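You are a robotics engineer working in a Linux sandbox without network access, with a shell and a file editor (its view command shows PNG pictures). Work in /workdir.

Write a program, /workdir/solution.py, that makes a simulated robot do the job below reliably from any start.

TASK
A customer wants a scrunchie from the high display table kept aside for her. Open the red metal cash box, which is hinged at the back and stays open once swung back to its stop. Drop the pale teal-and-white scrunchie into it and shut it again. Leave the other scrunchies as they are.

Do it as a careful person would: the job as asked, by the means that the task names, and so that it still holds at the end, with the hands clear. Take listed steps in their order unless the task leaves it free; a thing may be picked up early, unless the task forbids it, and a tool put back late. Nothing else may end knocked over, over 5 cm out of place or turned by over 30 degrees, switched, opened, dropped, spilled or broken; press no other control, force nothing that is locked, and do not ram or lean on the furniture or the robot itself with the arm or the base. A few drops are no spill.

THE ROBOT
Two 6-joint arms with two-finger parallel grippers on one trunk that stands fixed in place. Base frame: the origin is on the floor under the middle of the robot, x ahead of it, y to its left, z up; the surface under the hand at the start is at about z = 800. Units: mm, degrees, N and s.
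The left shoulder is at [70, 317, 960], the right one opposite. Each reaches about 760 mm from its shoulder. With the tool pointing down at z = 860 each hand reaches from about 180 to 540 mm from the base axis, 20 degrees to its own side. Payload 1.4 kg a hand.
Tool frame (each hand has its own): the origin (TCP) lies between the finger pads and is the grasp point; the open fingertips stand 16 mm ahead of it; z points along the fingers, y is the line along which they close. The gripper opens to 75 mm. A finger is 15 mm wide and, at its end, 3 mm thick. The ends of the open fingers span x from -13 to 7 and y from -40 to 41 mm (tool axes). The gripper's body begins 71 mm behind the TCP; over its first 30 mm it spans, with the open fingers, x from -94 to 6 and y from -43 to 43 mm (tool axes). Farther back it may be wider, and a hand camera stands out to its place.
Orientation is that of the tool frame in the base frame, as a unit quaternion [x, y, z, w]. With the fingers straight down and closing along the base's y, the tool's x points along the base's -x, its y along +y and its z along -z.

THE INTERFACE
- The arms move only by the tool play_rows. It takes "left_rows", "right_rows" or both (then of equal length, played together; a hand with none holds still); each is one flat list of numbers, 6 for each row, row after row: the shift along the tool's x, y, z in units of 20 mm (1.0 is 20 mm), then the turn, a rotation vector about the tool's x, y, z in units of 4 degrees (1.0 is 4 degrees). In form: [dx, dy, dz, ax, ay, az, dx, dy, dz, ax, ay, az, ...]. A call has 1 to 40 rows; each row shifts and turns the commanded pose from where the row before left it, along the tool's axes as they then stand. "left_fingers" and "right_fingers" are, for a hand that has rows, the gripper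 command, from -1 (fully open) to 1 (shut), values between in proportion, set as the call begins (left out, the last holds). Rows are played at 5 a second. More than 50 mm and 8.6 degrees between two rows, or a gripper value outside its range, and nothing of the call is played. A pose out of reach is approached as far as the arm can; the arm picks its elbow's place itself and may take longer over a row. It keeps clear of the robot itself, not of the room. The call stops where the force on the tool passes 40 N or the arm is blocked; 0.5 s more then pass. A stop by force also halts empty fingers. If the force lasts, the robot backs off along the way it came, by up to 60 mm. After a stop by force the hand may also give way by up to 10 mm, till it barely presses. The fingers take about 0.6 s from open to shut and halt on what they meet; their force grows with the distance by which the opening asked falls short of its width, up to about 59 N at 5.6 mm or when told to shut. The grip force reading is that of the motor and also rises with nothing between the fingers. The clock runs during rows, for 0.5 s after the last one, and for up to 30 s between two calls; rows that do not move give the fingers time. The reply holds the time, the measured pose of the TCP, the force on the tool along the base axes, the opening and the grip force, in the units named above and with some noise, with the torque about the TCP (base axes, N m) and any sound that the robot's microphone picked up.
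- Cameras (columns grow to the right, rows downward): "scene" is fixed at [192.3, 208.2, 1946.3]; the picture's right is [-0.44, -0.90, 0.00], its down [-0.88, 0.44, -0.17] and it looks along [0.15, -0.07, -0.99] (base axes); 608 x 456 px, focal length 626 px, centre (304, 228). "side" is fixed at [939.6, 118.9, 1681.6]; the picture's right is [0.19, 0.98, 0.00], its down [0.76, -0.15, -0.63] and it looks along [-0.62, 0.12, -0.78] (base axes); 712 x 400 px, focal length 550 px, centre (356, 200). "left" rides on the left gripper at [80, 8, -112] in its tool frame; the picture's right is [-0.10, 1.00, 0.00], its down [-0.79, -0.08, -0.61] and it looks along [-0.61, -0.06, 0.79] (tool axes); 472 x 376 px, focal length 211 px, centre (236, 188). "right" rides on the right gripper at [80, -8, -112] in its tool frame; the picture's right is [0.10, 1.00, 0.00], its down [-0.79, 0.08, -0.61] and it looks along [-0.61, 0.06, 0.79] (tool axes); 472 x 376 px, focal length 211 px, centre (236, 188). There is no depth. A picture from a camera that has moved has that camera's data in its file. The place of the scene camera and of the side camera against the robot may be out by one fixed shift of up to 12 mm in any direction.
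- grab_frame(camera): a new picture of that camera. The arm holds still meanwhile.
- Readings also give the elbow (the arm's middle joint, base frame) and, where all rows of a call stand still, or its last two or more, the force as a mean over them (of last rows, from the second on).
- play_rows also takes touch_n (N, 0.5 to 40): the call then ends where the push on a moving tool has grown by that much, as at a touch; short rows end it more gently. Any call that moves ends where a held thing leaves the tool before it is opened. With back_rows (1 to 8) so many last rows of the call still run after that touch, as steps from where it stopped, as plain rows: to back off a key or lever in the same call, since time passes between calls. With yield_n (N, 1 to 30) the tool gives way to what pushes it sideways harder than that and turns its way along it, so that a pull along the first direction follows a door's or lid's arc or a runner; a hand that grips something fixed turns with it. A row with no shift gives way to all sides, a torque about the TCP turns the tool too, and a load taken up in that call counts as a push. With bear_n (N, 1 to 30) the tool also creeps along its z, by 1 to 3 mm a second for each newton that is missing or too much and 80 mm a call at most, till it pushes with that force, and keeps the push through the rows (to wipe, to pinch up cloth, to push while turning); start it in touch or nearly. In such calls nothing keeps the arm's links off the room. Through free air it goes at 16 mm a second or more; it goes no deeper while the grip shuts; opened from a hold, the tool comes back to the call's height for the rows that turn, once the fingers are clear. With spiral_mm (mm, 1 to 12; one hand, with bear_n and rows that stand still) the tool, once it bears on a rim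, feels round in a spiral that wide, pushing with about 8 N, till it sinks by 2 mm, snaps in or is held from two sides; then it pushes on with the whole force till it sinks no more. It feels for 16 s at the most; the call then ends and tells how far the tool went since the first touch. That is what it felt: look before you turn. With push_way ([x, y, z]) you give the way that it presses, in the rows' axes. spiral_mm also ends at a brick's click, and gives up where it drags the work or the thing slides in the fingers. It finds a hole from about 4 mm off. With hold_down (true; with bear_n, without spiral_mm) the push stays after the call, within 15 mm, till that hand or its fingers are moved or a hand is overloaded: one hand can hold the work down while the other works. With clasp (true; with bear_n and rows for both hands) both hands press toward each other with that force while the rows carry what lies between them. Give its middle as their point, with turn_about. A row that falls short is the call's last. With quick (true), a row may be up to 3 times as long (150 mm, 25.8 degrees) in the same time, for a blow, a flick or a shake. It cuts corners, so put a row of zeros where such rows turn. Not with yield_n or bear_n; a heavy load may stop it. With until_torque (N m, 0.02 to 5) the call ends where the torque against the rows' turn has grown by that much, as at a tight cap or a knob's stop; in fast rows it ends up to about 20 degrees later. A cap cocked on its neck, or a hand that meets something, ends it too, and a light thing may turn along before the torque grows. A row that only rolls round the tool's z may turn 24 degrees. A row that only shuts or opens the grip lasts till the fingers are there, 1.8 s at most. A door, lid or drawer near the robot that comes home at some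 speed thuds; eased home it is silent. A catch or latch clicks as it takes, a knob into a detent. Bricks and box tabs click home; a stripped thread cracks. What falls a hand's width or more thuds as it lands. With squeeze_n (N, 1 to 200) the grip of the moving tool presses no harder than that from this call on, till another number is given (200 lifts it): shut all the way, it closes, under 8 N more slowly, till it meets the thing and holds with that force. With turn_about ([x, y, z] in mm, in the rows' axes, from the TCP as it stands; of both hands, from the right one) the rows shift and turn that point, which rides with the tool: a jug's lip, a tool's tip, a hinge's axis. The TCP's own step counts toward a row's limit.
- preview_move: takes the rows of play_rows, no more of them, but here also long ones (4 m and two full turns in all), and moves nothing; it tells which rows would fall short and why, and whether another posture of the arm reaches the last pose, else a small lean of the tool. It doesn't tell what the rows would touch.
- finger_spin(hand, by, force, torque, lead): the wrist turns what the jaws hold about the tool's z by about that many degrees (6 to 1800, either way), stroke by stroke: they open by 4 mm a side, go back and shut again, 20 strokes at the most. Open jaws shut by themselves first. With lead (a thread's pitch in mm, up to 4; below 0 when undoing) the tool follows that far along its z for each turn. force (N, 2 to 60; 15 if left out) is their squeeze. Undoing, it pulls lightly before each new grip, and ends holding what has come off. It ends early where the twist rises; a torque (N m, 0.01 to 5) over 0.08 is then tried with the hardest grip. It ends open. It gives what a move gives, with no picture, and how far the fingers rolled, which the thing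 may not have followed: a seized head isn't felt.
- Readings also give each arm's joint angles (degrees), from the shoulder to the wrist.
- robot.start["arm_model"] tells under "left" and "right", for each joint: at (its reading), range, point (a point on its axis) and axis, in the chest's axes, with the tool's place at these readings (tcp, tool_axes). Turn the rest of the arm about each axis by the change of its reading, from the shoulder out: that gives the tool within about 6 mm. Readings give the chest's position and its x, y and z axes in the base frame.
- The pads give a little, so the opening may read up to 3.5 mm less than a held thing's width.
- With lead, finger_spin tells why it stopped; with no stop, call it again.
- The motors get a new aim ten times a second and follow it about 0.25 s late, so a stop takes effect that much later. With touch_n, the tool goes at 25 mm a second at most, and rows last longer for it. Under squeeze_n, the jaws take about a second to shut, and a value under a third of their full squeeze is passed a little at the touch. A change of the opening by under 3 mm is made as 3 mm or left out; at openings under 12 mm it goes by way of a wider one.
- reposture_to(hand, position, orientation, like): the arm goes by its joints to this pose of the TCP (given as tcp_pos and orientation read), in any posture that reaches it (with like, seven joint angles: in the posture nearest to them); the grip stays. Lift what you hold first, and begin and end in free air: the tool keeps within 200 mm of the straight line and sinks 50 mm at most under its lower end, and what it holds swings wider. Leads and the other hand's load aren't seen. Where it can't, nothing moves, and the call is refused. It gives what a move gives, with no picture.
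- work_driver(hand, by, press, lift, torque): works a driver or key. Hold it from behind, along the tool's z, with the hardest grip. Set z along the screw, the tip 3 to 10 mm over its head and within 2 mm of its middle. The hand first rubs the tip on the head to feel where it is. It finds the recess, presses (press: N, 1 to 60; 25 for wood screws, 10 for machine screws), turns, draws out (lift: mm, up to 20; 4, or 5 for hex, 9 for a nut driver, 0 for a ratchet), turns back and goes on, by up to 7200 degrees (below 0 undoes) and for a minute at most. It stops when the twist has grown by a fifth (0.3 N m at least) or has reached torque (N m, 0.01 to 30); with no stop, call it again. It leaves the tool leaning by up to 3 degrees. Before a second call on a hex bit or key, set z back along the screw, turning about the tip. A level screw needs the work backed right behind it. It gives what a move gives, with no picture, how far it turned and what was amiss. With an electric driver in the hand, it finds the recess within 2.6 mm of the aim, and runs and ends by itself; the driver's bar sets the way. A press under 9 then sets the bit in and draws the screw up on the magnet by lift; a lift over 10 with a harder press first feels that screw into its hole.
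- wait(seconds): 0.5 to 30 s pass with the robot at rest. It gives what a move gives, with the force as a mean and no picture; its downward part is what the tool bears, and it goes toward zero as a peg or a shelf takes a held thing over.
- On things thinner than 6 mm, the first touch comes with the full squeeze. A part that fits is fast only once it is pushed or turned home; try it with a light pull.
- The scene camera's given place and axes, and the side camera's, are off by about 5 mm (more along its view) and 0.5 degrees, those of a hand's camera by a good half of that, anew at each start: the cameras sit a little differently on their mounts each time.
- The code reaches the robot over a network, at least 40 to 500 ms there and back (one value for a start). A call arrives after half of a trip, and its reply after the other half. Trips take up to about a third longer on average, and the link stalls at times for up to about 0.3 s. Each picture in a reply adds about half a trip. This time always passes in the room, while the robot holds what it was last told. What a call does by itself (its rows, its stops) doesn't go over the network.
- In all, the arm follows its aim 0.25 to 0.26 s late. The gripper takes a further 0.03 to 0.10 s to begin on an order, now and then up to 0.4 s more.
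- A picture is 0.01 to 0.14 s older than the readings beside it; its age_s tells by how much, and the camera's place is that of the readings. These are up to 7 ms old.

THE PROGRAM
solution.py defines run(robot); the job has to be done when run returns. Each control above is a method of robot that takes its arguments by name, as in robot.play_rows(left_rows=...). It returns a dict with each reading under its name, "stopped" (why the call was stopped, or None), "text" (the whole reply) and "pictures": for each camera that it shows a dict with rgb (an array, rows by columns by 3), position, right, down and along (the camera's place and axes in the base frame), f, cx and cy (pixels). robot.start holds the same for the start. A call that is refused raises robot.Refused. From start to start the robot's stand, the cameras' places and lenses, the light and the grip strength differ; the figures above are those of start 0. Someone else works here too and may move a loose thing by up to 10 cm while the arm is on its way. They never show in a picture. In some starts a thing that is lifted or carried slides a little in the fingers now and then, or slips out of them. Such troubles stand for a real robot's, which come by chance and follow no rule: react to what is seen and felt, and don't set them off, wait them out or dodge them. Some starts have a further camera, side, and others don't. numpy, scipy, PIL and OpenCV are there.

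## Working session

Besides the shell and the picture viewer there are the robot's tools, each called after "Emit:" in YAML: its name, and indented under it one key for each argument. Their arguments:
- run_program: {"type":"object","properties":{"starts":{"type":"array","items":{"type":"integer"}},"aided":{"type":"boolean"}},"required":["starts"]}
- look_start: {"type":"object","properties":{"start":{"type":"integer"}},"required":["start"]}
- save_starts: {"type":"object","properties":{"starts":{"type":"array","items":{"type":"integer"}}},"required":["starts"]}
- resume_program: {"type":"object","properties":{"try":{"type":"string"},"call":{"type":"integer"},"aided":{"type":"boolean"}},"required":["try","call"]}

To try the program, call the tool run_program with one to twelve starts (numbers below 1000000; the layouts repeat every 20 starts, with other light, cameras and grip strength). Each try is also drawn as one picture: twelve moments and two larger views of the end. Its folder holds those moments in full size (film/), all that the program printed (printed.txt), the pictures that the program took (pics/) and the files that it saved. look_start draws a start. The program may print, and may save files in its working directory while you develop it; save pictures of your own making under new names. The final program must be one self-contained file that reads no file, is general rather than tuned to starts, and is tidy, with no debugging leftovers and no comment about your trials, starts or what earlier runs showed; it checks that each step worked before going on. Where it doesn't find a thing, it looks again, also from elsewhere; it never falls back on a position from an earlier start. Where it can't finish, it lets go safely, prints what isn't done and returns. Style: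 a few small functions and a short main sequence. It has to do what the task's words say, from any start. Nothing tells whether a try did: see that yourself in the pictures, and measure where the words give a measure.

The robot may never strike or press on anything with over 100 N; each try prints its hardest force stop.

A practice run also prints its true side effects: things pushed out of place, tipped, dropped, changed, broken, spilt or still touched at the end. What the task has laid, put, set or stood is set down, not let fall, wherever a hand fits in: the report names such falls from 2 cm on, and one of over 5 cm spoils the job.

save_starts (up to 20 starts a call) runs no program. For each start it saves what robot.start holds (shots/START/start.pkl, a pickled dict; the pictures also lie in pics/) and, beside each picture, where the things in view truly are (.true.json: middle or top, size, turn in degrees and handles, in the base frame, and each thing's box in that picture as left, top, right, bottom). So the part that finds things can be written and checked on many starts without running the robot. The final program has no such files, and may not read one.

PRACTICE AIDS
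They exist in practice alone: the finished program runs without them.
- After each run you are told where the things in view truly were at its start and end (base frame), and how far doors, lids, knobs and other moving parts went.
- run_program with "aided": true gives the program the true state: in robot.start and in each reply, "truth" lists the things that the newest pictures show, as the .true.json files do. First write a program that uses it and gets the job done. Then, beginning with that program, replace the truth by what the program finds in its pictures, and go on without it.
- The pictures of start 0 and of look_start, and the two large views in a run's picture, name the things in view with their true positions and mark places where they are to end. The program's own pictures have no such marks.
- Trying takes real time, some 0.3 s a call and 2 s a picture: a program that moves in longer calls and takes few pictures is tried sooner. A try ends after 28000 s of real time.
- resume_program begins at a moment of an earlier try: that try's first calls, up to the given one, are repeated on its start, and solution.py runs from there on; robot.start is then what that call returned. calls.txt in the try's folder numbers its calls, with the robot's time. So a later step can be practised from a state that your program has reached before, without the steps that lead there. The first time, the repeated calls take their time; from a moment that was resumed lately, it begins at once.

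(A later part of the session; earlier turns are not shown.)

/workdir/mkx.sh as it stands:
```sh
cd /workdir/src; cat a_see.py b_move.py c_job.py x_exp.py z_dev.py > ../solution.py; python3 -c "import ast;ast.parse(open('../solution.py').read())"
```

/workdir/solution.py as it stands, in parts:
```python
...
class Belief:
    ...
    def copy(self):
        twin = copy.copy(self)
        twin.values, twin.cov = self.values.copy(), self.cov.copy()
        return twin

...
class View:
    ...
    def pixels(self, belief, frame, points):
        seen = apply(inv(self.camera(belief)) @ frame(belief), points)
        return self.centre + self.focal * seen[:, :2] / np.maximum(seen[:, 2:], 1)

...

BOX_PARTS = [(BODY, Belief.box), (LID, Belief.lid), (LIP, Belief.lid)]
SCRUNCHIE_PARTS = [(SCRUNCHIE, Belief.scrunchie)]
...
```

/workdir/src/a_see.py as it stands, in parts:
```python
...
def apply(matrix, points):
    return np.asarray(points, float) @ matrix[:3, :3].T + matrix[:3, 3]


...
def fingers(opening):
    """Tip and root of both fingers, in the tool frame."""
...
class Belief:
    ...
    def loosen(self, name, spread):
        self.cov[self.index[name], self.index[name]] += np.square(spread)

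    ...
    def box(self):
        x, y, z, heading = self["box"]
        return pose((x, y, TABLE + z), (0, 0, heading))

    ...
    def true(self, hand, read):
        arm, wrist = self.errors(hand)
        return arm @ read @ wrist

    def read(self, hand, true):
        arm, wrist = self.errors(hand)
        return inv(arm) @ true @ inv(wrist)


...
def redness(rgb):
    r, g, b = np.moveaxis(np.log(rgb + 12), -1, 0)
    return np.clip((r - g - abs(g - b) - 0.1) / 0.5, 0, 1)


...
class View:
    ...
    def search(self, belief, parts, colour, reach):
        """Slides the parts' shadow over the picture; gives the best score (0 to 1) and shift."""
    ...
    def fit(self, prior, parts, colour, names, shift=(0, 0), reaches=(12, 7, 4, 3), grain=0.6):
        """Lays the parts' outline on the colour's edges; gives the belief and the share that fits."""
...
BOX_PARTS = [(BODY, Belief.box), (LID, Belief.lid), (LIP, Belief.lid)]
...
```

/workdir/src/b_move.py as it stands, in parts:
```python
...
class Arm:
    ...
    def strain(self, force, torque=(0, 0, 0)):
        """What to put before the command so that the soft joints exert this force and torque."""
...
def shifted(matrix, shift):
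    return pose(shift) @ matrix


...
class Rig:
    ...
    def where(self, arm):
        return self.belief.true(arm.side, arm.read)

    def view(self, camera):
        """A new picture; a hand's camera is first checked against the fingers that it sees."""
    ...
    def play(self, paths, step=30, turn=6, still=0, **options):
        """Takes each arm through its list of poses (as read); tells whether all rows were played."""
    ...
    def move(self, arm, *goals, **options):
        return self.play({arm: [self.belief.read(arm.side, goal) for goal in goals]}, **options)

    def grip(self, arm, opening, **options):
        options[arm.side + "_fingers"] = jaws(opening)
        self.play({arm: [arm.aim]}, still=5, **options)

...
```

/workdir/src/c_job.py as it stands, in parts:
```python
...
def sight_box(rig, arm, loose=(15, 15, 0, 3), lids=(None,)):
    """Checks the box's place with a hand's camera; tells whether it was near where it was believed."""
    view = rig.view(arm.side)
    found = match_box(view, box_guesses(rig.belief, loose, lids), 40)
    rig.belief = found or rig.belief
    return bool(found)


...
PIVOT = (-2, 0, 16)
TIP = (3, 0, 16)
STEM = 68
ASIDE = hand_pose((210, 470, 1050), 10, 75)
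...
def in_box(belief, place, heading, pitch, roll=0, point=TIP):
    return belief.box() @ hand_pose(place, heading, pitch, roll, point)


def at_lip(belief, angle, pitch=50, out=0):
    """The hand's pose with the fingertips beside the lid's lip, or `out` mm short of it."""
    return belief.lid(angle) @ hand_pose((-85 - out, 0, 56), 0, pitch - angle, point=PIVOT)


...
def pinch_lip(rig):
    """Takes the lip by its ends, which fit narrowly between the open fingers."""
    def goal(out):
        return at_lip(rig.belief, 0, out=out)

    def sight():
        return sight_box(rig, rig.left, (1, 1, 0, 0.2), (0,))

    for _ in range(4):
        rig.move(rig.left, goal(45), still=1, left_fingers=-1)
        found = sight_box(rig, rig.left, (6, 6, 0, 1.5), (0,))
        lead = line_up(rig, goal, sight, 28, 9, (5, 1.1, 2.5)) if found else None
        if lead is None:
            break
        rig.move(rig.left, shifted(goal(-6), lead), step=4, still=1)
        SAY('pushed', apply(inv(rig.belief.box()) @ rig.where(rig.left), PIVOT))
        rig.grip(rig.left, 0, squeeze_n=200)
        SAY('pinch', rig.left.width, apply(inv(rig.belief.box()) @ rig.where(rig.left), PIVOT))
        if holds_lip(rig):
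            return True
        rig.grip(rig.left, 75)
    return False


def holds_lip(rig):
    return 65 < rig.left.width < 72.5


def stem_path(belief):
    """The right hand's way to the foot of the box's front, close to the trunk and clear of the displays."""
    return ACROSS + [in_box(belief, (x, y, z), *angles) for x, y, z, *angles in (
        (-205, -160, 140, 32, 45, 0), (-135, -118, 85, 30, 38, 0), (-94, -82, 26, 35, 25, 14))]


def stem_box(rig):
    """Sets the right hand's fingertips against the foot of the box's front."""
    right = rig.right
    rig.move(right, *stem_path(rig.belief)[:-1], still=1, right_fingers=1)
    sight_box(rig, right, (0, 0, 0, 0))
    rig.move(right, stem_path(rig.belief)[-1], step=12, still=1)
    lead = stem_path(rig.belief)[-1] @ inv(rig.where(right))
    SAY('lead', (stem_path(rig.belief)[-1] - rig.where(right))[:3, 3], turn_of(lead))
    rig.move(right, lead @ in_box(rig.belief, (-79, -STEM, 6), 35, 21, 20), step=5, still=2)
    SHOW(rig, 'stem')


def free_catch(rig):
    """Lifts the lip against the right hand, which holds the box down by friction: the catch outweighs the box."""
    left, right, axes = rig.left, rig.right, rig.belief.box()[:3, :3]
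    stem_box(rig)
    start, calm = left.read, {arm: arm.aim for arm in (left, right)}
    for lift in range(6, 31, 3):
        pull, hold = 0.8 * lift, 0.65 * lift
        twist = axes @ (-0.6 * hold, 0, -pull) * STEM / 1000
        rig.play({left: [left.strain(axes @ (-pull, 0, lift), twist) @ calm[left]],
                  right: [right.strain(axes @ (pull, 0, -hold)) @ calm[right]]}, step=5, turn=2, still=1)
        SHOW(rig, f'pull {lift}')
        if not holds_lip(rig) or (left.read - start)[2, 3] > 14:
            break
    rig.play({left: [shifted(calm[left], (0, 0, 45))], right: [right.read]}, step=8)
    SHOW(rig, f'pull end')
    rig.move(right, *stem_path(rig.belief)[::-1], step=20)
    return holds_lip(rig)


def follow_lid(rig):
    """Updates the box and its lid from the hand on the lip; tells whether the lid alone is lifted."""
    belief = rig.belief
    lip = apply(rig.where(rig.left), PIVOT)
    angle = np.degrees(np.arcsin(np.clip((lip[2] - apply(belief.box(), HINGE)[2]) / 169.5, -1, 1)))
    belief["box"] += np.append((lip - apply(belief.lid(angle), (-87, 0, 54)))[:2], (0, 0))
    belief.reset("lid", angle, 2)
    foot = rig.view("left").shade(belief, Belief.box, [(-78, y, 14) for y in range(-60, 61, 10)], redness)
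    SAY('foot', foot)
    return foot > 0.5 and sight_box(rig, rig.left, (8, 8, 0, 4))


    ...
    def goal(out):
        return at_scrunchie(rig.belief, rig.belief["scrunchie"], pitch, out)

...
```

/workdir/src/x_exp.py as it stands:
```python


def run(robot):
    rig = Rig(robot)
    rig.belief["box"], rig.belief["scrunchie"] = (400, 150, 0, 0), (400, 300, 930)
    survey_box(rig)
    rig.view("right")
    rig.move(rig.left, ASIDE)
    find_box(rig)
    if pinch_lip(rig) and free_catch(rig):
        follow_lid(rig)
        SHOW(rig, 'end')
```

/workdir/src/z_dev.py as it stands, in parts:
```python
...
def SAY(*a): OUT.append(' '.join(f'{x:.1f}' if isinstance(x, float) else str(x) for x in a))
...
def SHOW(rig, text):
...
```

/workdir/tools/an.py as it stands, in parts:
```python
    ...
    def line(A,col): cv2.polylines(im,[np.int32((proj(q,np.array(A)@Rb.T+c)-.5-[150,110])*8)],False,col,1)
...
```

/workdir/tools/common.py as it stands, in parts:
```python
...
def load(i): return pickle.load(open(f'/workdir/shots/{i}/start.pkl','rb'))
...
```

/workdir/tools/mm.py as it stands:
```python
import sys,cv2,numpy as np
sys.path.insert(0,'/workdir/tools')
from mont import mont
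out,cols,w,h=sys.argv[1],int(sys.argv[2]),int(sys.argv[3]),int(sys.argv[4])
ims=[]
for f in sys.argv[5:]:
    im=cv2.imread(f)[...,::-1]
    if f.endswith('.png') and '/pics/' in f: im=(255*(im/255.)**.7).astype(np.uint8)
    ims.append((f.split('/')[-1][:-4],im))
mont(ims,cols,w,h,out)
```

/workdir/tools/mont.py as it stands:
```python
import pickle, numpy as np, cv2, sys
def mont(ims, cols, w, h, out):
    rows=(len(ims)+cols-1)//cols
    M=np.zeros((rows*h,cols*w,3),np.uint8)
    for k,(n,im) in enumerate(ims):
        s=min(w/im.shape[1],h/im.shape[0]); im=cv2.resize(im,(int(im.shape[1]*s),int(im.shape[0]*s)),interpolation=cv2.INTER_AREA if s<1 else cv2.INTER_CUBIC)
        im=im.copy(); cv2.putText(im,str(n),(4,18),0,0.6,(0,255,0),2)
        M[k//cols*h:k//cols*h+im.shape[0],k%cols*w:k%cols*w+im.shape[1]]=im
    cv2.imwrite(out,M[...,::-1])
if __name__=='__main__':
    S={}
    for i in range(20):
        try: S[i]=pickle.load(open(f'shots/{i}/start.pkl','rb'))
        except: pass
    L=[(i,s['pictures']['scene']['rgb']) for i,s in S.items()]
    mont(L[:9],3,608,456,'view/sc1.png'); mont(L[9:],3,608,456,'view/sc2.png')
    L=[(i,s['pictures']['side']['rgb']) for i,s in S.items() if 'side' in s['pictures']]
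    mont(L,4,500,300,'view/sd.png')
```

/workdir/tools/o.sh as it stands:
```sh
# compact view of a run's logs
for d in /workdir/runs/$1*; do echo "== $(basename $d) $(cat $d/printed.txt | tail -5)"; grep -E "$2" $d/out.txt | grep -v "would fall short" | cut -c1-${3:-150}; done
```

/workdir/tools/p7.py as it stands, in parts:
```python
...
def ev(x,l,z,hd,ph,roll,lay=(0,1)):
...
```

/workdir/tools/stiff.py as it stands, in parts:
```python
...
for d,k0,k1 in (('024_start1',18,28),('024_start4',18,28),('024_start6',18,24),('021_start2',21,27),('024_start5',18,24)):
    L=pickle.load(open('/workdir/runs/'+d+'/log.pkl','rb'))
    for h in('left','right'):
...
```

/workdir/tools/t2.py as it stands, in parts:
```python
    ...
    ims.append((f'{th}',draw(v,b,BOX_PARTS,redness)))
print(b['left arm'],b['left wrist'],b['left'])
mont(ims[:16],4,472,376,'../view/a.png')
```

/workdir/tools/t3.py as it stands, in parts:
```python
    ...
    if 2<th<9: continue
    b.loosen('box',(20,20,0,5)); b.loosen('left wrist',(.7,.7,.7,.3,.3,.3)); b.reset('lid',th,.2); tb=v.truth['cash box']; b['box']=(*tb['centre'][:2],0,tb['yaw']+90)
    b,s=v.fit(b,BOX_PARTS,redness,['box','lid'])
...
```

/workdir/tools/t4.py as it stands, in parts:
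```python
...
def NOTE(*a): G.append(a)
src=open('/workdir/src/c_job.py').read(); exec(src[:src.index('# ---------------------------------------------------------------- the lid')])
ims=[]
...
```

```bash
cd /workdir; grep -h "fit.*right" runs/025_start*/out.txt runs/024_start*/out.txt| cut -c1-120; f() { echo runs/$1/fit$(printf %03d $(grep "fit.*right" runs/$1/out.txt | sed 's/ *fit\([0-9]*\).*/\1/' | head -1)).jpg; }; python3 tools/mm.py view/a.png 2 708 564 $(f 025_start6) $(f 025_start1)
```

```text
  fit5 box right 0.63 [1.2] sh 0.56 lid -0.3/-0.0 err [ 9.1  5.1 -2.1 -1.8]
  fit5 box right 0.63 [1.1] sh 0.46 lid 0.1/-0.0 err [ 4.8  6.2 -2.9  0.1]
  fit5 box right 0.61 [1.2] sh 0.59 lid 0.1/-0.0 err [ 5.1  2.4 -2.   0.6]
  fit7 box right 0.63 [1.2] sh 0.57 lid -0.2/-0.0 err [ 7.1  4.6 -1.8 -2.1]
  fit7 box right 0.65 [1.3] sh 0.66 lid -0.5/-0.0 err [ 3.1  7.  -2.1  0.3]
  fit7 box right 0.63 [1.1] sh 0.49 lid 0.2/-0.0 err [ 5.5  6.1 -2.5 -0.1]
  fit7 box right 0.60 [1.2] sh 0.57 lid -0.1/-0.0 err [ 3.9 -0.8 -1.1  0.8]
```

View /workdir/view/a.png

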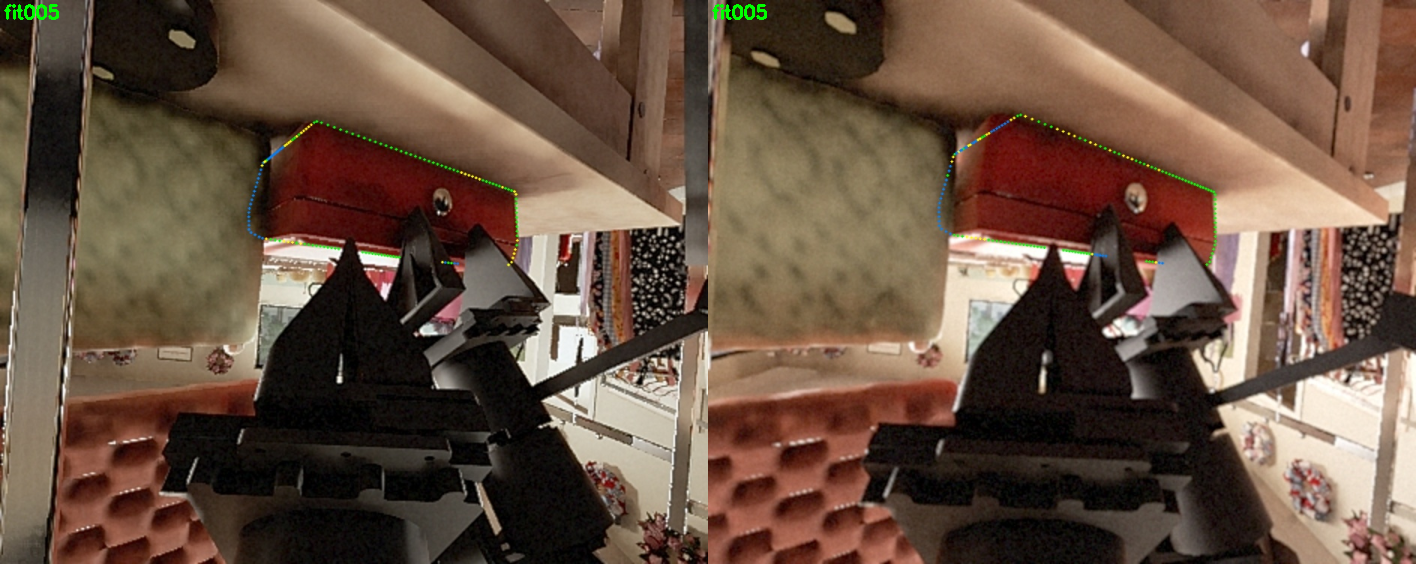

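```bash
cd /workdir/tools; cat > p8.py <<'E'
from p7 import *
def path(W):
    W=np.array(W,float); m={}
    for a,b in zip(W,W[1:]):
        r=[ev(*(a+(b-a)*t)) for t in np.linspace(0,1,4)]
        print(b,{n:round(min(d[n] for d in r)) for n in r[0]} if all(r) else r)
    print()
if __name__=='__main__':
  path([(-205,-160,140,32,45,0),(-135,-110,80,31,34,14),(-100,-62,26,35,22,28),(-80,-42,6,35,17,31)])
  path([(-205,-160,140,32,45,0),(-135,-110,75,32,30,20),(-104,-70,28,35,21,28),(-80,-42,6,35,17,31)])
  path([(-205,-160,140,32,45,0),(-130,-110,75,34,30,20),(-100,-66,22,37,20,28),(-80,-42,6,36,17,31)])
E
python3 p8.py
```

```text
[-135. -110.   80.   31.   34.   14.] {'pole': 20, 'bag': 44, 'hb': 87, 'plat': 15, 'table': 116, 'left': 35, 'lid': 62, 'wall': 103}
[-100.  -62.   26.   35.   22.   28.] {'pole': 26, 'bag': 36, 'hb': 56, 'plat': -13, 'table': 43, 'left': 23, 'lid': 25, 'wall': 35}
[-80. -42.   6.  35.  17.  31.] {'pole': 37, 'bag': 48, 'hb': 42, 'plat': -6, 'table': 16, 'left': 14, 'lid': 16, 'wall': 15}

[-135. -110.   75.   32.   30.   20.] {'pole': 13, 'bag': 48, 'hb': 88, 'plat': 0, 'table': 106, 'left': 44, 'lid': 61, 'wall': 102}
[-104.  -70.   28.   35.   21.   28.] {'pole': 16, 'bag': 42, 'hb': 62, 'plat': -16, 'table': 44, 'left': 33, 'lid': 30, 'wall': 42}
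[-80. -42.   6.  35.  17.  31.] {'pole': 32, 'bag': 52, 'hb': 42, 'plat': -8, 'table': 16, 'left': 15, 'lid': 16, 'wall': 15}

[-130. -110.   75.   34.   30.   20.] {'pole': 12, 'bag': 40, 'hb': 82, 'plat': 0, 'table': 104, 'left': 44, 'lid': 56, 'wall': 97}
[-100.  -66.   22.   37.   20.   28.] {'pole': 16, 'bag': 35, 'hb': 56, 'plat': -16, 'table': 37, 'left': 30, 'lid': 26, 'wall': 34}
[-80. -42.   6.  36.  17.  31.] {'pole': 29, 'bag': 53, 'hb': 40, 'plat': -1, 'table': 16, 'left': 16, 'lid': 15, 'wall': 14}
```

```bash
cd /workdir/tools; cat > p9.py <<'E'
from p8 import *
path([(-205,-160,140,32,45,0),(-135,-118,85,30,38,0),(-94,-88,28,35,26,14),(-89,-58,12,36,20,26),(-80,-48,4,36,19,28)])
E
python3 p9.py; cd ..; python3 - <<'E'
p='src/c_job.py'; s=open(p).read()
s=s.replace("(-94, -82, 26, 35, 25, 14))","(-96, -90, 28, 35, 26, 14))").replace("STEM = 68","STEM = 48")
a=s.index('def stem_box'); b=s.index('def follow_lid')
s=s[:a]+'''def stem_box(rig):
    """Sets the right hand's fingertips against the foot of the box's front."""
    right = rig.right
    rig.move(right, *stem_path(rig.belief)[:-1], still=1, right_fingers=1)
    sight_box(rig, right, (0, 0, 0, 0))
    rig.move(right, stem_path(rig.belief)[-1], step=12, still=1)
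    SHOW(rig, 'stem0'); rig.view('left'); rig.view('right')
    rig.move(right, in_box(rig.belief, (-92, -STEM - 10, 12), 36, 20, 26), step=6, still=1)
    SHOW(rig, 'stem1'); rig.view('left'); rig.view('right')
    rig.move(right, in_box(rig.belief, (-82, -STEM, 2), 36, 19, 28), step=4, still=2)
    SHOW(rig, 'stem2'); rig.view('left'); rig.view('right')


def free_catch(rig):
    """Lifts the lip against the right hand, which holds the box down by friction: the catch outweighs the box."""
    left, right, axes = rig.left, rig.right, rig.belief.box()[:3, :3]
    stem_box(rig)
    start, calm = left.read, {arm: arm.aim for arm in (left, right)}
    for lift in range(6, 31, 3):
        pull = lift - 3
        twist = axes @ (-0.4 * pull, 0, -pull) * STEM / 1000
        done = rig.play({left: [left.strain(axes @ (-pull, 0, lift), twist) @ calm[left]],
                  right: [right.strain(axes @ (0.7 * pull, 0, -0.85 * pull - 3)) @ calm[right]]}, step=15, turn=4, still=1)
        SHOW(rig, f'pull {lift}')
        if not done or not holds_lip(rig) or (left.read - start)[2, 3] > 14:
            break
    rig.play({left: [shifted(calm[left], (0, 0, 45))], right: [right.read]}, step=12)
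    SHOW(rig, f'pull end')
    rig.move(right, *stem_path(rig.belief)[::-1], step=20)
    return holds_lip(rig)


'''+s[b:]
s=s.replace("def at_lip(belief, angle, pitch=50, out=0)","def at_lip(belief, angle, pitch=46, out=0)")
s=s.replace('''        rig.move(rig.left, shifted(goal(-6), lead), step=4, still=1)
        SAY('pushed', apply(inv(rig.belief.box()) @ rig.where(rig.left), PIVOT))
        rig.grip(rig.left, 0, squeeze_n=200)
''','''        rig.move(rig.left, shifted(goal(-3), lead), step=4, still=1)
        SHOW(rig, 'pushed')
        calm = rig.left.aim
        for push in (2, 4, 6):
            rig.play({rig.left: [rig.left.strain(rig.belief.box()[:3, 0] * push) @ calm]}, step=4, still=1)
            SHOW(rig, 'pushed')
        rig.grip(rig.left, 0, squeeze_n=200)
        rig.play({rig.left: [calm]})
''')
open(p,'w').write(s)
E
sh mkx.sh
```

```text
[-135. -118.   85.   30.   38.    0.] {'pole': 26, 'bag': 42, 'hb': 87, 'plat': 30, 'table': 128, 'left': 26, 'lid': 65, 'wall': 108}
[-94. -88.  28.  35.  26.  14.] {'pole': 23, 'bag': 24, 'hb': 49, 'plat': 4, 'table': 54, 'left': 26, 'lid': 20, 'wall': 39}
[-89. -58.  12.  36.  20.  26.] {'pole': 23, 'bag': 32, 'hb': 47, 'plat': 10, 'table': 27, 'left': 19, 'lid': 18, 'wall': 22}
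[-80. -48.   4.  36.  19.  28.] {'pole': 32, 'bag': 54, 'hb': 39, 'plat': 10, 'table': 18, 'left': 17, 'lid': 14, 'wall': 13}
```

Emit:
run_program:
  starts: [1,6]
  aided: true

```text
start 1: the program ran to its end; ended at 57 s after 34 calls; force stops 0; side effects: none; picture: runs/026_start1/film.png
truly, at the start (base frame, mm): scrunchie middle [497.0, 473.0, 971.0], turned -10.0 degrees; cash box middle [457.0, 243.0, 826.0], turned -79.0 degrees; shoe riser middle [515.0, -407.0, 828.0], turned 100.0 degrees; sneaker middle [516.0, -412.0, 904.0], turned 94.0 degrees; zip pouch middle [503.0, -165.0, 857.0], turned 100.0 degrees; sneaker middle [656.0, -400.0, 848.0], turned 92.0 degrees; scrunchie middle [458.0, 502.0, 943.0], turned -110.0 degrees; scrunchie middle [489.0, 601.0, 943.0], turned -160.0 degrees; sweater on a hanger middle [156.0, 942.0, 941.0], turned 86.0 degrees; sweater on a hanger middle [111.0, 945.0, 941.0], turned 86.0 degrees; quilted handbag middle [484.0, 25.0, 880.0], turned 100.0 degrees; sweater on a hanger middle [65.0, 949.0, 941.0], turned 86.0 degrees; visor middle [689.0, -121.0, 836.0], turned 96.0 degrees; woven shoulder bag middle [436.0, 11.0, 1072.0], turned 100.0 degrees; pedestal tray middle [521.0, 534.0, 873.0], turned 100.0 degrees; scrunchie middle [526.0, 563.0, 971.0], turned -60.0 degrees
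truly, at the end (base frame, mm): scrunchie middle [497.0, 473.0, 971.0], turned -10.0 degrees; cash box middle [457.0, 249.0, 827.0], turned -78.0 degrees; cash box lid middle [455.0, 248.0, 876.0], turned to -0.0 degrees (shut 0.0, open 105.0); quilted handbag middle [484.0, 25.0, 880.0], turned 100.0 degrees; woven shoulder bag middle [436.0, 11.0, 1072.0], turned 100.0 degrees; scrunchie middle [458.0, 502.0, 943.0], turned -110.0 degrees; scrunchie middle [558.0, 469.0, 943.0], turned 100.0 degrees; zip pouch middle [503.0, -165.0, 857.0], turned 100.0 degrees; pedestal tray middle [521.0, 534.0, 873.0], turned 100.0 degrees; sneaker middle [516.0, -412.0, 904.0], turned 94.0 degrees; shoe riser middle [515.0, -407.0, 828.0], turned 100.0 degrees; scrunchie middle [526.0, 563.0, 971.0], turned -60.0 degrees; scrunchie middle [489.0, 601.0, 943.0], turned -160.0 degrees; scrunchie middle [585.0, 565.0, 943.0], turned 150.0 degrees; sunglasses middle [633.0, 490.0, 826.0], turned 82.0 degrees; trucker cap middle [485.0, 47.0, 1292.0], turned 110.0 degrees
truly, parts that move: cash box lid turns from 0 (shut) to 105 (open) degrees: -0 at the start, -0 to 0.1 on the way, -0 at the end

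start 6: the program ran to its end; ended at 61 s after 38 calls; force stops 1, the hardest at 40 N; side effects: woven bag was pushed out of place; woven bag was dropped, not set down; picture: runs/026_start6/film.png
truly, at the start (base frame, mm): scrunchie middle [426.0, 403.0, 971.0], turned -10.0 degrees; cash box middle [386.0, 172.0, 826.0], turned -79.0 degrees; zip pouch middle [432.0, -236.0, 857.0], turned 100.0 degrees; shoe riser middle [444.0, -478.0, 828.0], turned 100.0 degrees; sneaker middle [445.0, -483.0, 904.0], turned 94.0 degrees; scrunchie middle [387.0, 432.0, 943.0], turned -110.0 degrees; scrunchie middle [418.0, 531.0, 943.0], turned -160.0 degrees; quilted handbag middle [414.0, -46.0, 880.0], turned 100.0 degrees; woven shoulder bag middle [365.0, -59.0, 1072.0], turned 100.0 degrees; pedestal tray middle [451.0, 463.0, 873.0], turned 100.0 degrees; scrunchie middle [456.0, 492.0, 971.0], turned -60.0 degrees; visor middle [618.0, -192.0, 836.0], turned 96.0 degrees; sneaker middle [585.0, -471.0, 848.0], turned 92.0 degrees; sweater on a hanger middle [85.0, 871.0, 941.0], turned 86.0 degrees; scrunchie middle [488.0, 398.0, 943.0], turned 100.0 degrees; scrunchie middle [514.0, 495.0, 943.0], turned 150.0 degrees
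truly, at the end (base frame, mm): scrunchie middle [426.0, 403.0, 971.0], turned -10.0 degrees; cash box middle [408.0, 178.0, 827.0], turned -66.0 degrees; cash box lid middle [406.0, 177.0, 876.0], turned to -0.0 degrees (shut 0.0, open 105.0); woven shoulder bag middle [324.0, -65.0, 909.0], turned 71.0 degrees; quilted handbag middle [444.0, -60.0, 880.0], turned 102.0 degrees; zip pouch middle [433.0, -248.0, 857.0], turned 98.0 degrees; scrunchie middle [387.0, 432.0, 943.0], turned -110.0 degrees; scrunchie middle [488.0, 398.0, 943.0], turned 100.0 degrees; sneaker middle [445.0, -483.0, 904.0], turned 94.0 degrees; shoe riser middle [444.0, -478.0, 828.0], turned 100.0 degrees; pedestal tray middle [451.0, 463.0, 873.0], turned 100.0 degrees; scrunchie middle [456.0, 492.0, 971.0], turned -60.0 degrees; scrunchie middle [418.0, 531.0, 943.0], turned -160.0 degrees; trucker cap middle [414.0, -24.0, 1292.0], turned 110.0 degrees; scrunchie middle [514.0, 495.0, 943.0], turned 150.0 degrees; sunglasses middle [563.0, 419.0, 826.0], turned 82.0 degrees
truly, parts that move: cash box lid turns from 0 (shut) to 105 (open) degrees: -0 at the start, -0 to 0.1 on the way, -0 at the end
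```

```bash
cd /workdir; sh tools/o.sh 026 'stem|pull|pinch|slide|foot|!|lead|end|pushed' 230
```

```text
== 026_start1 
pushed  l [-93.6   0.7  48.6] F[-6.6  0.7  1.3] w75.0 box [0. 0. 1.] 0.0 0 lid -0.0
pushed  l [-93.2   0.6  48.9] F[-7.5 -0.7  2.4] w75.0 box [0. 0. 1.] 0.0 0 lid -0.0
pushed  l [-89.9   1.1  49.6] F[-5.5  1.8  0.1] w75.0 box [2.1 0.7 1. ] -1.0 0 lid 0.0
pushed  l [-84.4  -0.4  51.7] F[-7.6  1.8 -1.5] w75.0 box [7.4 1.8 1. ] -2.0 0 lid -0.0
pinch 69.8 [-81.4   0.7  54.6]
stem0  l [-85.    0.7  51.3] F[-1.5  1.1 -0.4] w69.8 M[ 0 -1  0] h1p47 r [-98.9 -92.1  27.3] F[-3.7 -2.6  1.5] w0.0 M[-1  0  0] h35p26 box [8.2 0.7 1. ] -2.0 0 lid -0.0
stem1  l [-85.    0.7  51.3] F[-1.3  0.6 -0.7] w69.8 M[ 0 -1  0] h1p47 r [-92.2 -61.4  12.4] F[-2.6 -2.7  1.8] w0.0 M[-1  0  0] h36p20 box [8.2 0.7 1. ] -2.0 0 lid -0.0
stem2  l [-84.7   0.9  51.3] F[-0.7  0.8  0.3] w69.8 M[0 0 0] h1p47 r [-86.8 -48.2   5.5] F[-6.9 -5.6  4.6] w0.0 M[ 0 -2 -2] h36p19 box [8.4 1.7 1. ] -1.0 0 lid 0.0
pull 6  l [-84.8  -0.1  51.8] F[ 2.5  0.7 -1.2] w69.8 M[1 1 1] h1p46 r [-86.3 -50.4   1.4] F[-8.3 -4.4  9.4] w0.0 M[-2 -5 -3] h36p20 box [8.5 2.6 1. ] -1.0 0 lid 0.0
pull 9  l [-85.1  -0.6  51.8] F[ 4.   0.4 -2.8] w69.8 M[0 0 2] h0p47 r [-85.3 -51.1   0.1] F[-9.2 -3.9  9.3] w0.0 M[-1 -6 -3] h36p20 box [8.5 2.6 1. ] -1.0 0 lid 0.1
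pull 12  l [-85.1  -0.8  51.6] F[ 7.6  0.9 -5.4] w69.8 M[0 1 4] h0p47 r [-84.9 -51.7  -0.8] F[-12.5  -3.9  12.7] w0.0 M[-1 -6 -3] h36p20 box [8.5 2.6 1. ] -1.0 0 lid 0.1
pull 15  l [-85.3  -1.2  52.4] F[ 9.1  0.4 -5.5] w69.8 M[0 1 5] h0p47 r [-84.3 -51.9  -1.7] F[-12.7  -2.5  14.3] w0.0 M[-1 -5 -2] h36p20 box [9.5 2.5 1. ] -1.0 0 lid 0.1
  ! 32 stopped in row 3 (right hand): the arm was blocked (hand on something outside); the commanded pose i
pull 18  l [-85.2   0.3  51.1] F[ 2.4 -2.  -3.6] w69.8 M[2 0 3] h1p47 r [-86.  -46.7   3.5] F[-3.3 -1.5  0.9] w0.0 M[ 1 -2 -1] h37p19 box [8.5 2.6 1. ] -1.0 0 lid -0.0
  ! 33 stopped in row 4 (left hand): the held thing left the tool; the commanded pose is now the measured o
pull end  l [-82.   -2.4 101.6] F[-0.4  0.1 -0.2] w0.0 M[0 0 0] h-1p46 r [-93.1 -40.7   3.2] F[-0.   0.4  0.5] w0.0 M[0 0 0] h38p19 box [1.  5.9 1. ] 1.0 0 lid -0.0
== 026_start6 
pushed  l [-92.2   1.   49.4] F[-4.8  1.7  0.4] w75.0 box [0. 0. 1.] 0.0 0 lid -0.0
pushed  l [-91.9   1.   49.6] F[-4.7  2.4  0.1] w75.0 box [0. 0. 1.] 0.0 0 lid -0.0
pushed  l [-91.4   1.4  49.5] F[-7.3  1.2 -0.5] w75.0 box [0. 0. 1.] 0.0 0 lid -0.0
pushed  l [-89.    0.6  50.8] F[-6.  -1.5  0.2] w75.0 box [2.2 0.6 1. ] 0.0 0 lid -0.0
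pinch 69.6 [-86.    1.3  53.8]
stem0  l [-89.4   1.6  50.5] F[-0.8  0.9 -0.1] w69.6 M[ 1 -1  0] h1p47 r [-101.4  -91.6   27. ] F[-3.7 -1.6  1.4] w0.0 M[0 0 0] h35p27 box [ 2.9 -0.6  1. ] 0.0 0 lid 0.0
stem1  l [-88.5   3.1  50.8] F[-0.6  0.4  0.4] w69.6 M[1 0 1] h1p47 r [-97.6 -60.3  12.2] F[-4.4 -2.6  2.5] w0.0 M[0 0 0] h37p21 box [4.8 3.1 1. ] 1.0 0 lid 0.0
stem2  l [-85.4   5.4  50.7] F[2.6 1.4 0.1] w69.6 M[-2  1  0] h2p46 r [-90.3 -46.5   4.2] F[-9.5 -6.2  6.3] w0.0 M[ 1 -4 -2] h38p19 box [8.  8.5 1. ] 3.0 0 lid 0.0
pull 6  l [-85.1   5.   50.9] F[ 2.5  3.1 -1.3] w69.6 M[-2  0  3] h2p46 r [-89.6 -48.6   0.8] F[-9.1 -3.9 10.2] w0.0 M[-2 -5 -4] h37p19 box [8.  8.5 1. ] 3.0 0 lid -0.0
pull 9  l [-85.6   4.5  51. ] F[ 5.9 -0.1 -3.4] w69.6 M[0 1 5] h2p46 r [-88.9 -51.   -2. ] F[-11.   -2.   11.5] w0.0 M[-4 -6 -5] h36p20 box [8.  8.5 1. ] 3.0 0 lid 0.0
pull 12  l [-86.    3.8  50.8] F[ 8.7  1.6 -5.9] w69.6 M[-1  1  6] h2p46 r [-88.6 -52.5  -3.5] F[-12.8  -2.7  13.6] w0.0 M[-2 -6 -4] h36p20 box [8.  8.5 1. ] 3.0 0 lid 0.0
pull 15  l [-86.3   3.4  50.9] F[ 9.3  1.5 -8.5] w69.6 M[-1  0  7] h2p47 r [-88.5 -52.6  -4. ] F[-13.   -2.5  16.6] w0.0 M[-2 -6 -4] h36p20 box [8.  8.5 1. ] 3.0 0 lid 0.1
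pull 18  l [-87.5   2.8  51.6] F[11.4  2.  -8.6] w69.8 M[-1  0  8] h1p47 r [-88.7 -53.7  -5.5] F[-16.9  -3.1  19.2] w0.0 M[ 0 -7 -4] h36p20 box [8.  8.5 1. ] 3.0 0 lid 0.1
pull 21  l [-89.9   2.3  53. ] F[ 12.9   0.6 -16.2] w69.8 M[-1  0  8] h1p47 r [-88.7 -54.7  -6.6] F[-20.1  -5.4  21.4] w0.0 M[ 1 -8 -5] h36p21 box [6.2 9.9 2. ] 4.0 1 lid 0.1
  ! 36 stopped in row 3 (right hand): the force on the tool passed its limit at 40 N (the readings are from
pull 24  l [-97.2 -12.8  63.5] F[-1.   0.8  0.5] w0.0 M[0 0 1] h-5p48 r [-72.6 -55.5   2.7] F[ 1.5  0.5 -1.1] w0.0 M[1 0 0] h34p18 box [22.6  0.2  1. ] 13.0 0 lid -0.0
pull end  l [-87.8  -1.6  94.1] F[ 0.8  0.1 -2.4] w0.0 M[-1  0  0] h-1p47 r [-73.3 -57.    0.1] F[-0.4 -1.   0.1] w0.0 M[1 0 0] h34p19 box [22.6  0.2  1. ] 13.0 0 lid -0.0
```

```bash
cd /workdir; python3 - <<'E'
import json,glob,cv2,numpy as np
for t in json.load(open('shots/0/pics/000_scene.true.json')) if glob.glob('shots/0/pics/000_scene.true.json') else []:
    if 'cash' in t['name']: print(t)
g=lambda x:(255*(x/255.)**.55).astype(np.uint8)
L=sorted(glob.glob('runs/026_start6/pics/*_left.png'))[-1]; R=sorted(glob.glob('runs/026_start6/pics/*_right.png'))[-1]; print(L,R)
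a=g(cv2.imread(L))[::-1,::-1]; b=g(cv2.imread(R))[::-1,::-1]
a=cv2.resize(a[90:330,110:400],None,fx=2.6,fy=2.6,interpolation=cv2.INTER_CUBIC); b=cv2.resize(b[70:310,110:350],None,fx=2.6,fy=2.6,interpolation=cv2.INTER_CUBIC)
cv2.imwrite('view/a.png',np.hstack([a,b]))
E
ls shots/0 shots/0/pics | head -20
```

```text
shots/0:
pics
start.pkl

shots/0/pics:
000_left.json
000_left.png
000_left.true.json
000_right.json
000_right.png
000_right.true.json
000_scene.json
000_scene.png
000_scene.true.json
000_side.json
000_side.png
000_side.true.jsonTraceback (most recent call last):
  File "<stdin>", line 3, in <module>
TypeError: string indices must be integers, not 'str'
```

View /workdir/view/a.png

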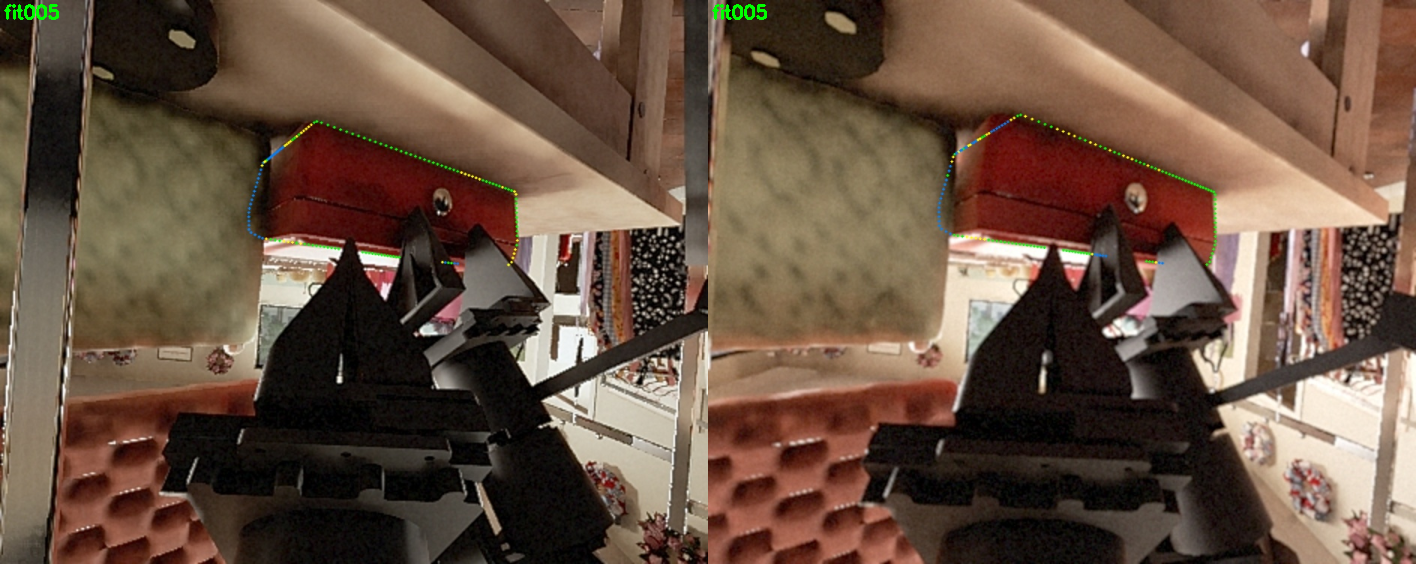

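```bash
cd /workdir; python3 - <<'E'
import json,glob,cv2,numpy as np,pickle
L=pickle.load(open('runs/026_start6/log.pkl','rb'))
for t in L[0]['truth']:
    if 'cash' in t['name']: print(t)
g=lambda x:(255*(x/255.)**.55).astype(np.uint8)
L=sorted(glob.glob('runs/026_start6/pics/*_left.png'))[-1]; R=sorted(glob.glob('runs/026_start6/pics/*_right.png'))[-1]; print(L,R)
a=g(cv2.imread(L))[::-1,::-1]; b=g(cv2.imread(R))[::-1,::-1]
a=cv2.resize(a[90:330,110:400],None,fx=2.6,fy=2.6,interpolation=cv2.INTER_CUBIC); b=cv2.resize(b[70:310,110:350],None,fx=2.6,fy=2.6,interpolation=cv2.INTER_CUBIC)
cv2.imwrite('view/a.png',np.hstack([a,b]))
E
```

```text
{'name': 'cash box', 'centre': [386.0, 172.0, 826.0], 'size': [250.0, 168.0, 53.0], 'yaw': -79.0, 'tilt': 0, 'foot_top_z': [800.0, 853.0]}
runs/026_start6/pics/034_left.png runs/026_start6/pics/035_right.png
```

View /workdir/view/a.png

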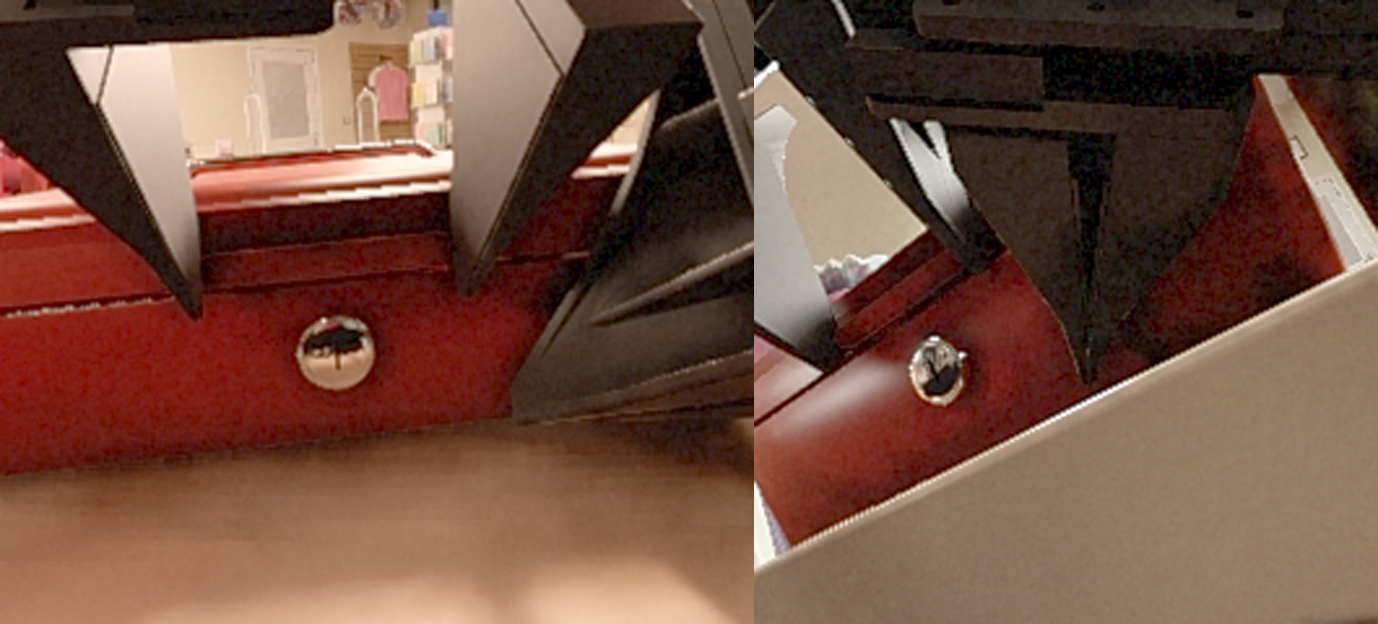

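```bash
cd /workdir; cat > tools/replay.py <<'E'
import pickle,os,sys,copy,numpy as np,cv2
def replay(run,src=None):
    """re-runs a try's program on its logged replies; gives the module and (label,belief,left,right,last views) at each view"""
    d='/workdir/runs/'+run; L=pickle.load(open(d+'/log.pkl','rb')); os.makedirs('/tmp/rp',exist_ok=True); os.chdir('/tmp/rp')
    m={}; exec(open(src or d+'/solution.py').read(),m); it=iter(L[1:]); got=[]
    class Fake:
        start=L[0]; Refused=KeyError
        def __getattr__(s,n): return lambda **k: next(it)
    view=m['Rig'].view
    def v(s,c):
        r=view(s,c); got.append((r,s.belief.copy(),copy.copy(s.left),copy.copy(s.right))); return r
    m['Rig'].view=v
    try: m['run'](Fake())
    except StopIteration: pass
    os.chdir('/workdir'); return m,got
def wire(m,view,belief,parts,k=3,gamma=.55):
    im=cv2.resize(view.rgb,None,fx=k,fy=k,interpolation=cv2.INTER_CUBIC).clip(0,255); im=(255*(im/255.)**gamma).astype(np.uint8)[...,::-1].copy()
    for (solid,fr),col in parts:
        for (a,b),(f,g) in zip(solid.ends,solid.faces):
            if solid.planes[f,:3]@solid.planes[g,:3]>.999: continue
            u=(view.pixels(belief,fr,[a,b])+.5)*k-.5
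            cv2.line(im,tuple(np.int32(u[0]*8)),tuple(np.int32(u[1]*8)),col,1,cv2.LINE_AA,3)
    return im[::-1,::-1]
E
cat > /tmp/w.py <<'E'
import sys; sys.path.insert(0,'/workdir/tools')
from replay import *
m,got=replay('026_start6'); out=[]
for view,b,l,r in (got[-6],got[-2]):
    parts=[(p,(255,255,0)) for p in m['BOX_PARTS']]+[((s,lambda b,a=a:b.true(a.side,a.read)),(0,255,0)) for a in(l,r) for s in m['fingers'](a.width)]
    out.append(wire(m,view,b,parts)[330:900,560:1260])
cv2.imwrite('view/a.png',np.hstack(out))
E
python3 /tmp/w.py
```

```text
(no output)
```

View /workdir/view/a.png

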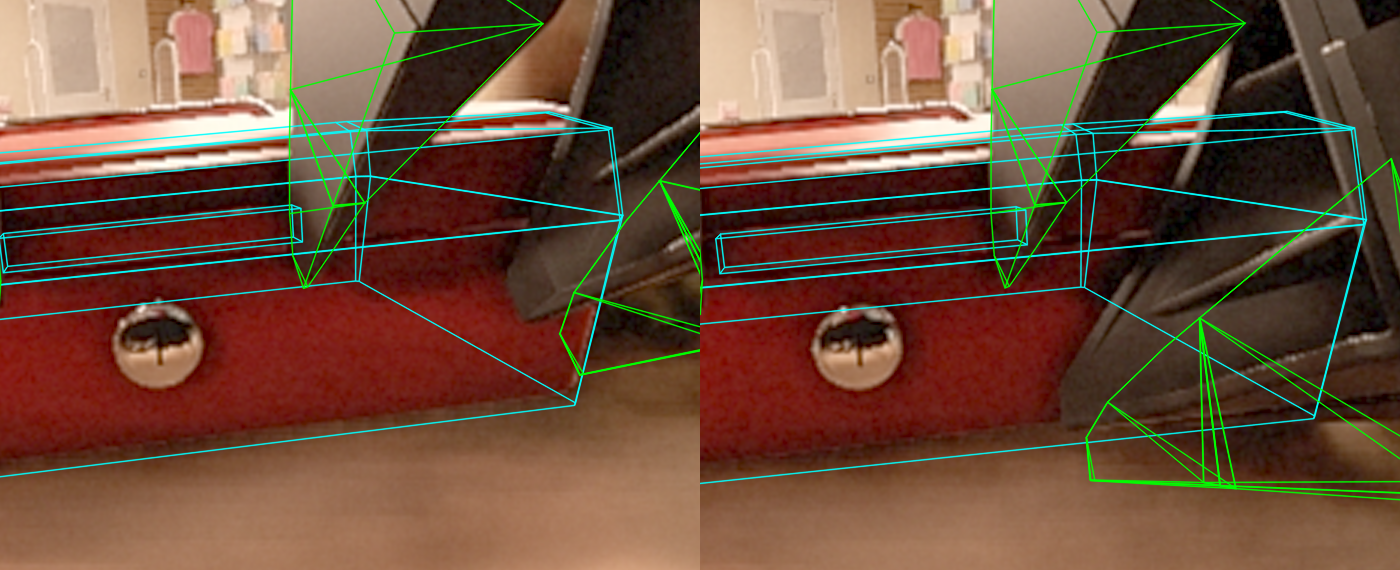

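```bash
cd /workdir; cat > /tmp/w.py <<'E'
import sys; sys.path.insert(0,'/workdir/tools')
from replay import *
np.set_printoptions(precision=1,suppress=True,linewidth=200)
out=[]
for run in ('026_start6','026_start1'):
    m,got=replay(run); globals().update({k:v for k,v in m.items() if k[0]!='_'})
    i=[k for k,g in enumerate(got) if g[0].name=='right'][1]
    view,b,l,r=got[i]; tip=lambda b,r:apply(inv(b.box())@b.true('right',r.read),TIP)
    unred=lambda rgb:1-redness(rgb)
    print('prior',tip(b,r),'old',tip(got[i+1][1],r))
    b0=b.copy(); b0.loosen('box',(3,3,0,1))
    lv=[g for g in got if g[0].name=='left'][-3:]
    sc,shift=view.search(b,BOX_PARTS,redness,40)
    view.gripper+=BOX_PARTS[1:]
    b1,sh=view.fit(b,BOX_PARTS[:1],redness,['box'],shift); print('body',tip(b1,r),sh)
    view.gripper=view.gripper[:-2]
    b2,sh=view.fit(b1,view.gripper[5:9],unred,['left arm','left wrist'],reaches=(12,8,4,3)); print('fingers',tip(b2,r),sh)
    parts=[(p,(255,255,0)) for p in BOX_PARTS]+[(p,(0,255,0)) for p in view.gripper[5:9]]
    a=wire(m,view,b2,parts)[430:900,300:1000]
    v,_,l,r=lv[0]
    parts=[(p,(255,255,0)) for p in BOX_PARTS]+[((s,lambda b,a=a_:b.true(a.side,a.read)),(0,255,0)) for a_ in(l,r) for s in fingers(a_.width)]
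    out.append(np.hstack([a,wire(m,v,b2,parts)[330:800,660:1360]]))
cv2.imwrite('view/a.png',np.vstack(out))
E
python3 /tmp/w.py
```

```text
prior [-134.9 -116.8   87.5] old [-150.1 -117.6   79.8]
body [-142.2 -120.2   94. ] 0.673469387755102
fingers [-144.9 -119.2   96.2] 0.12698412698412698
prior [-138.9 -119.7   84.6] old [-149.9 -124.4   85.3]
body [-138.4 -119.6   88. ] 0.5306122448979592
fingers [-139.5 -119.2   88.7] 0.13559322033898305
```

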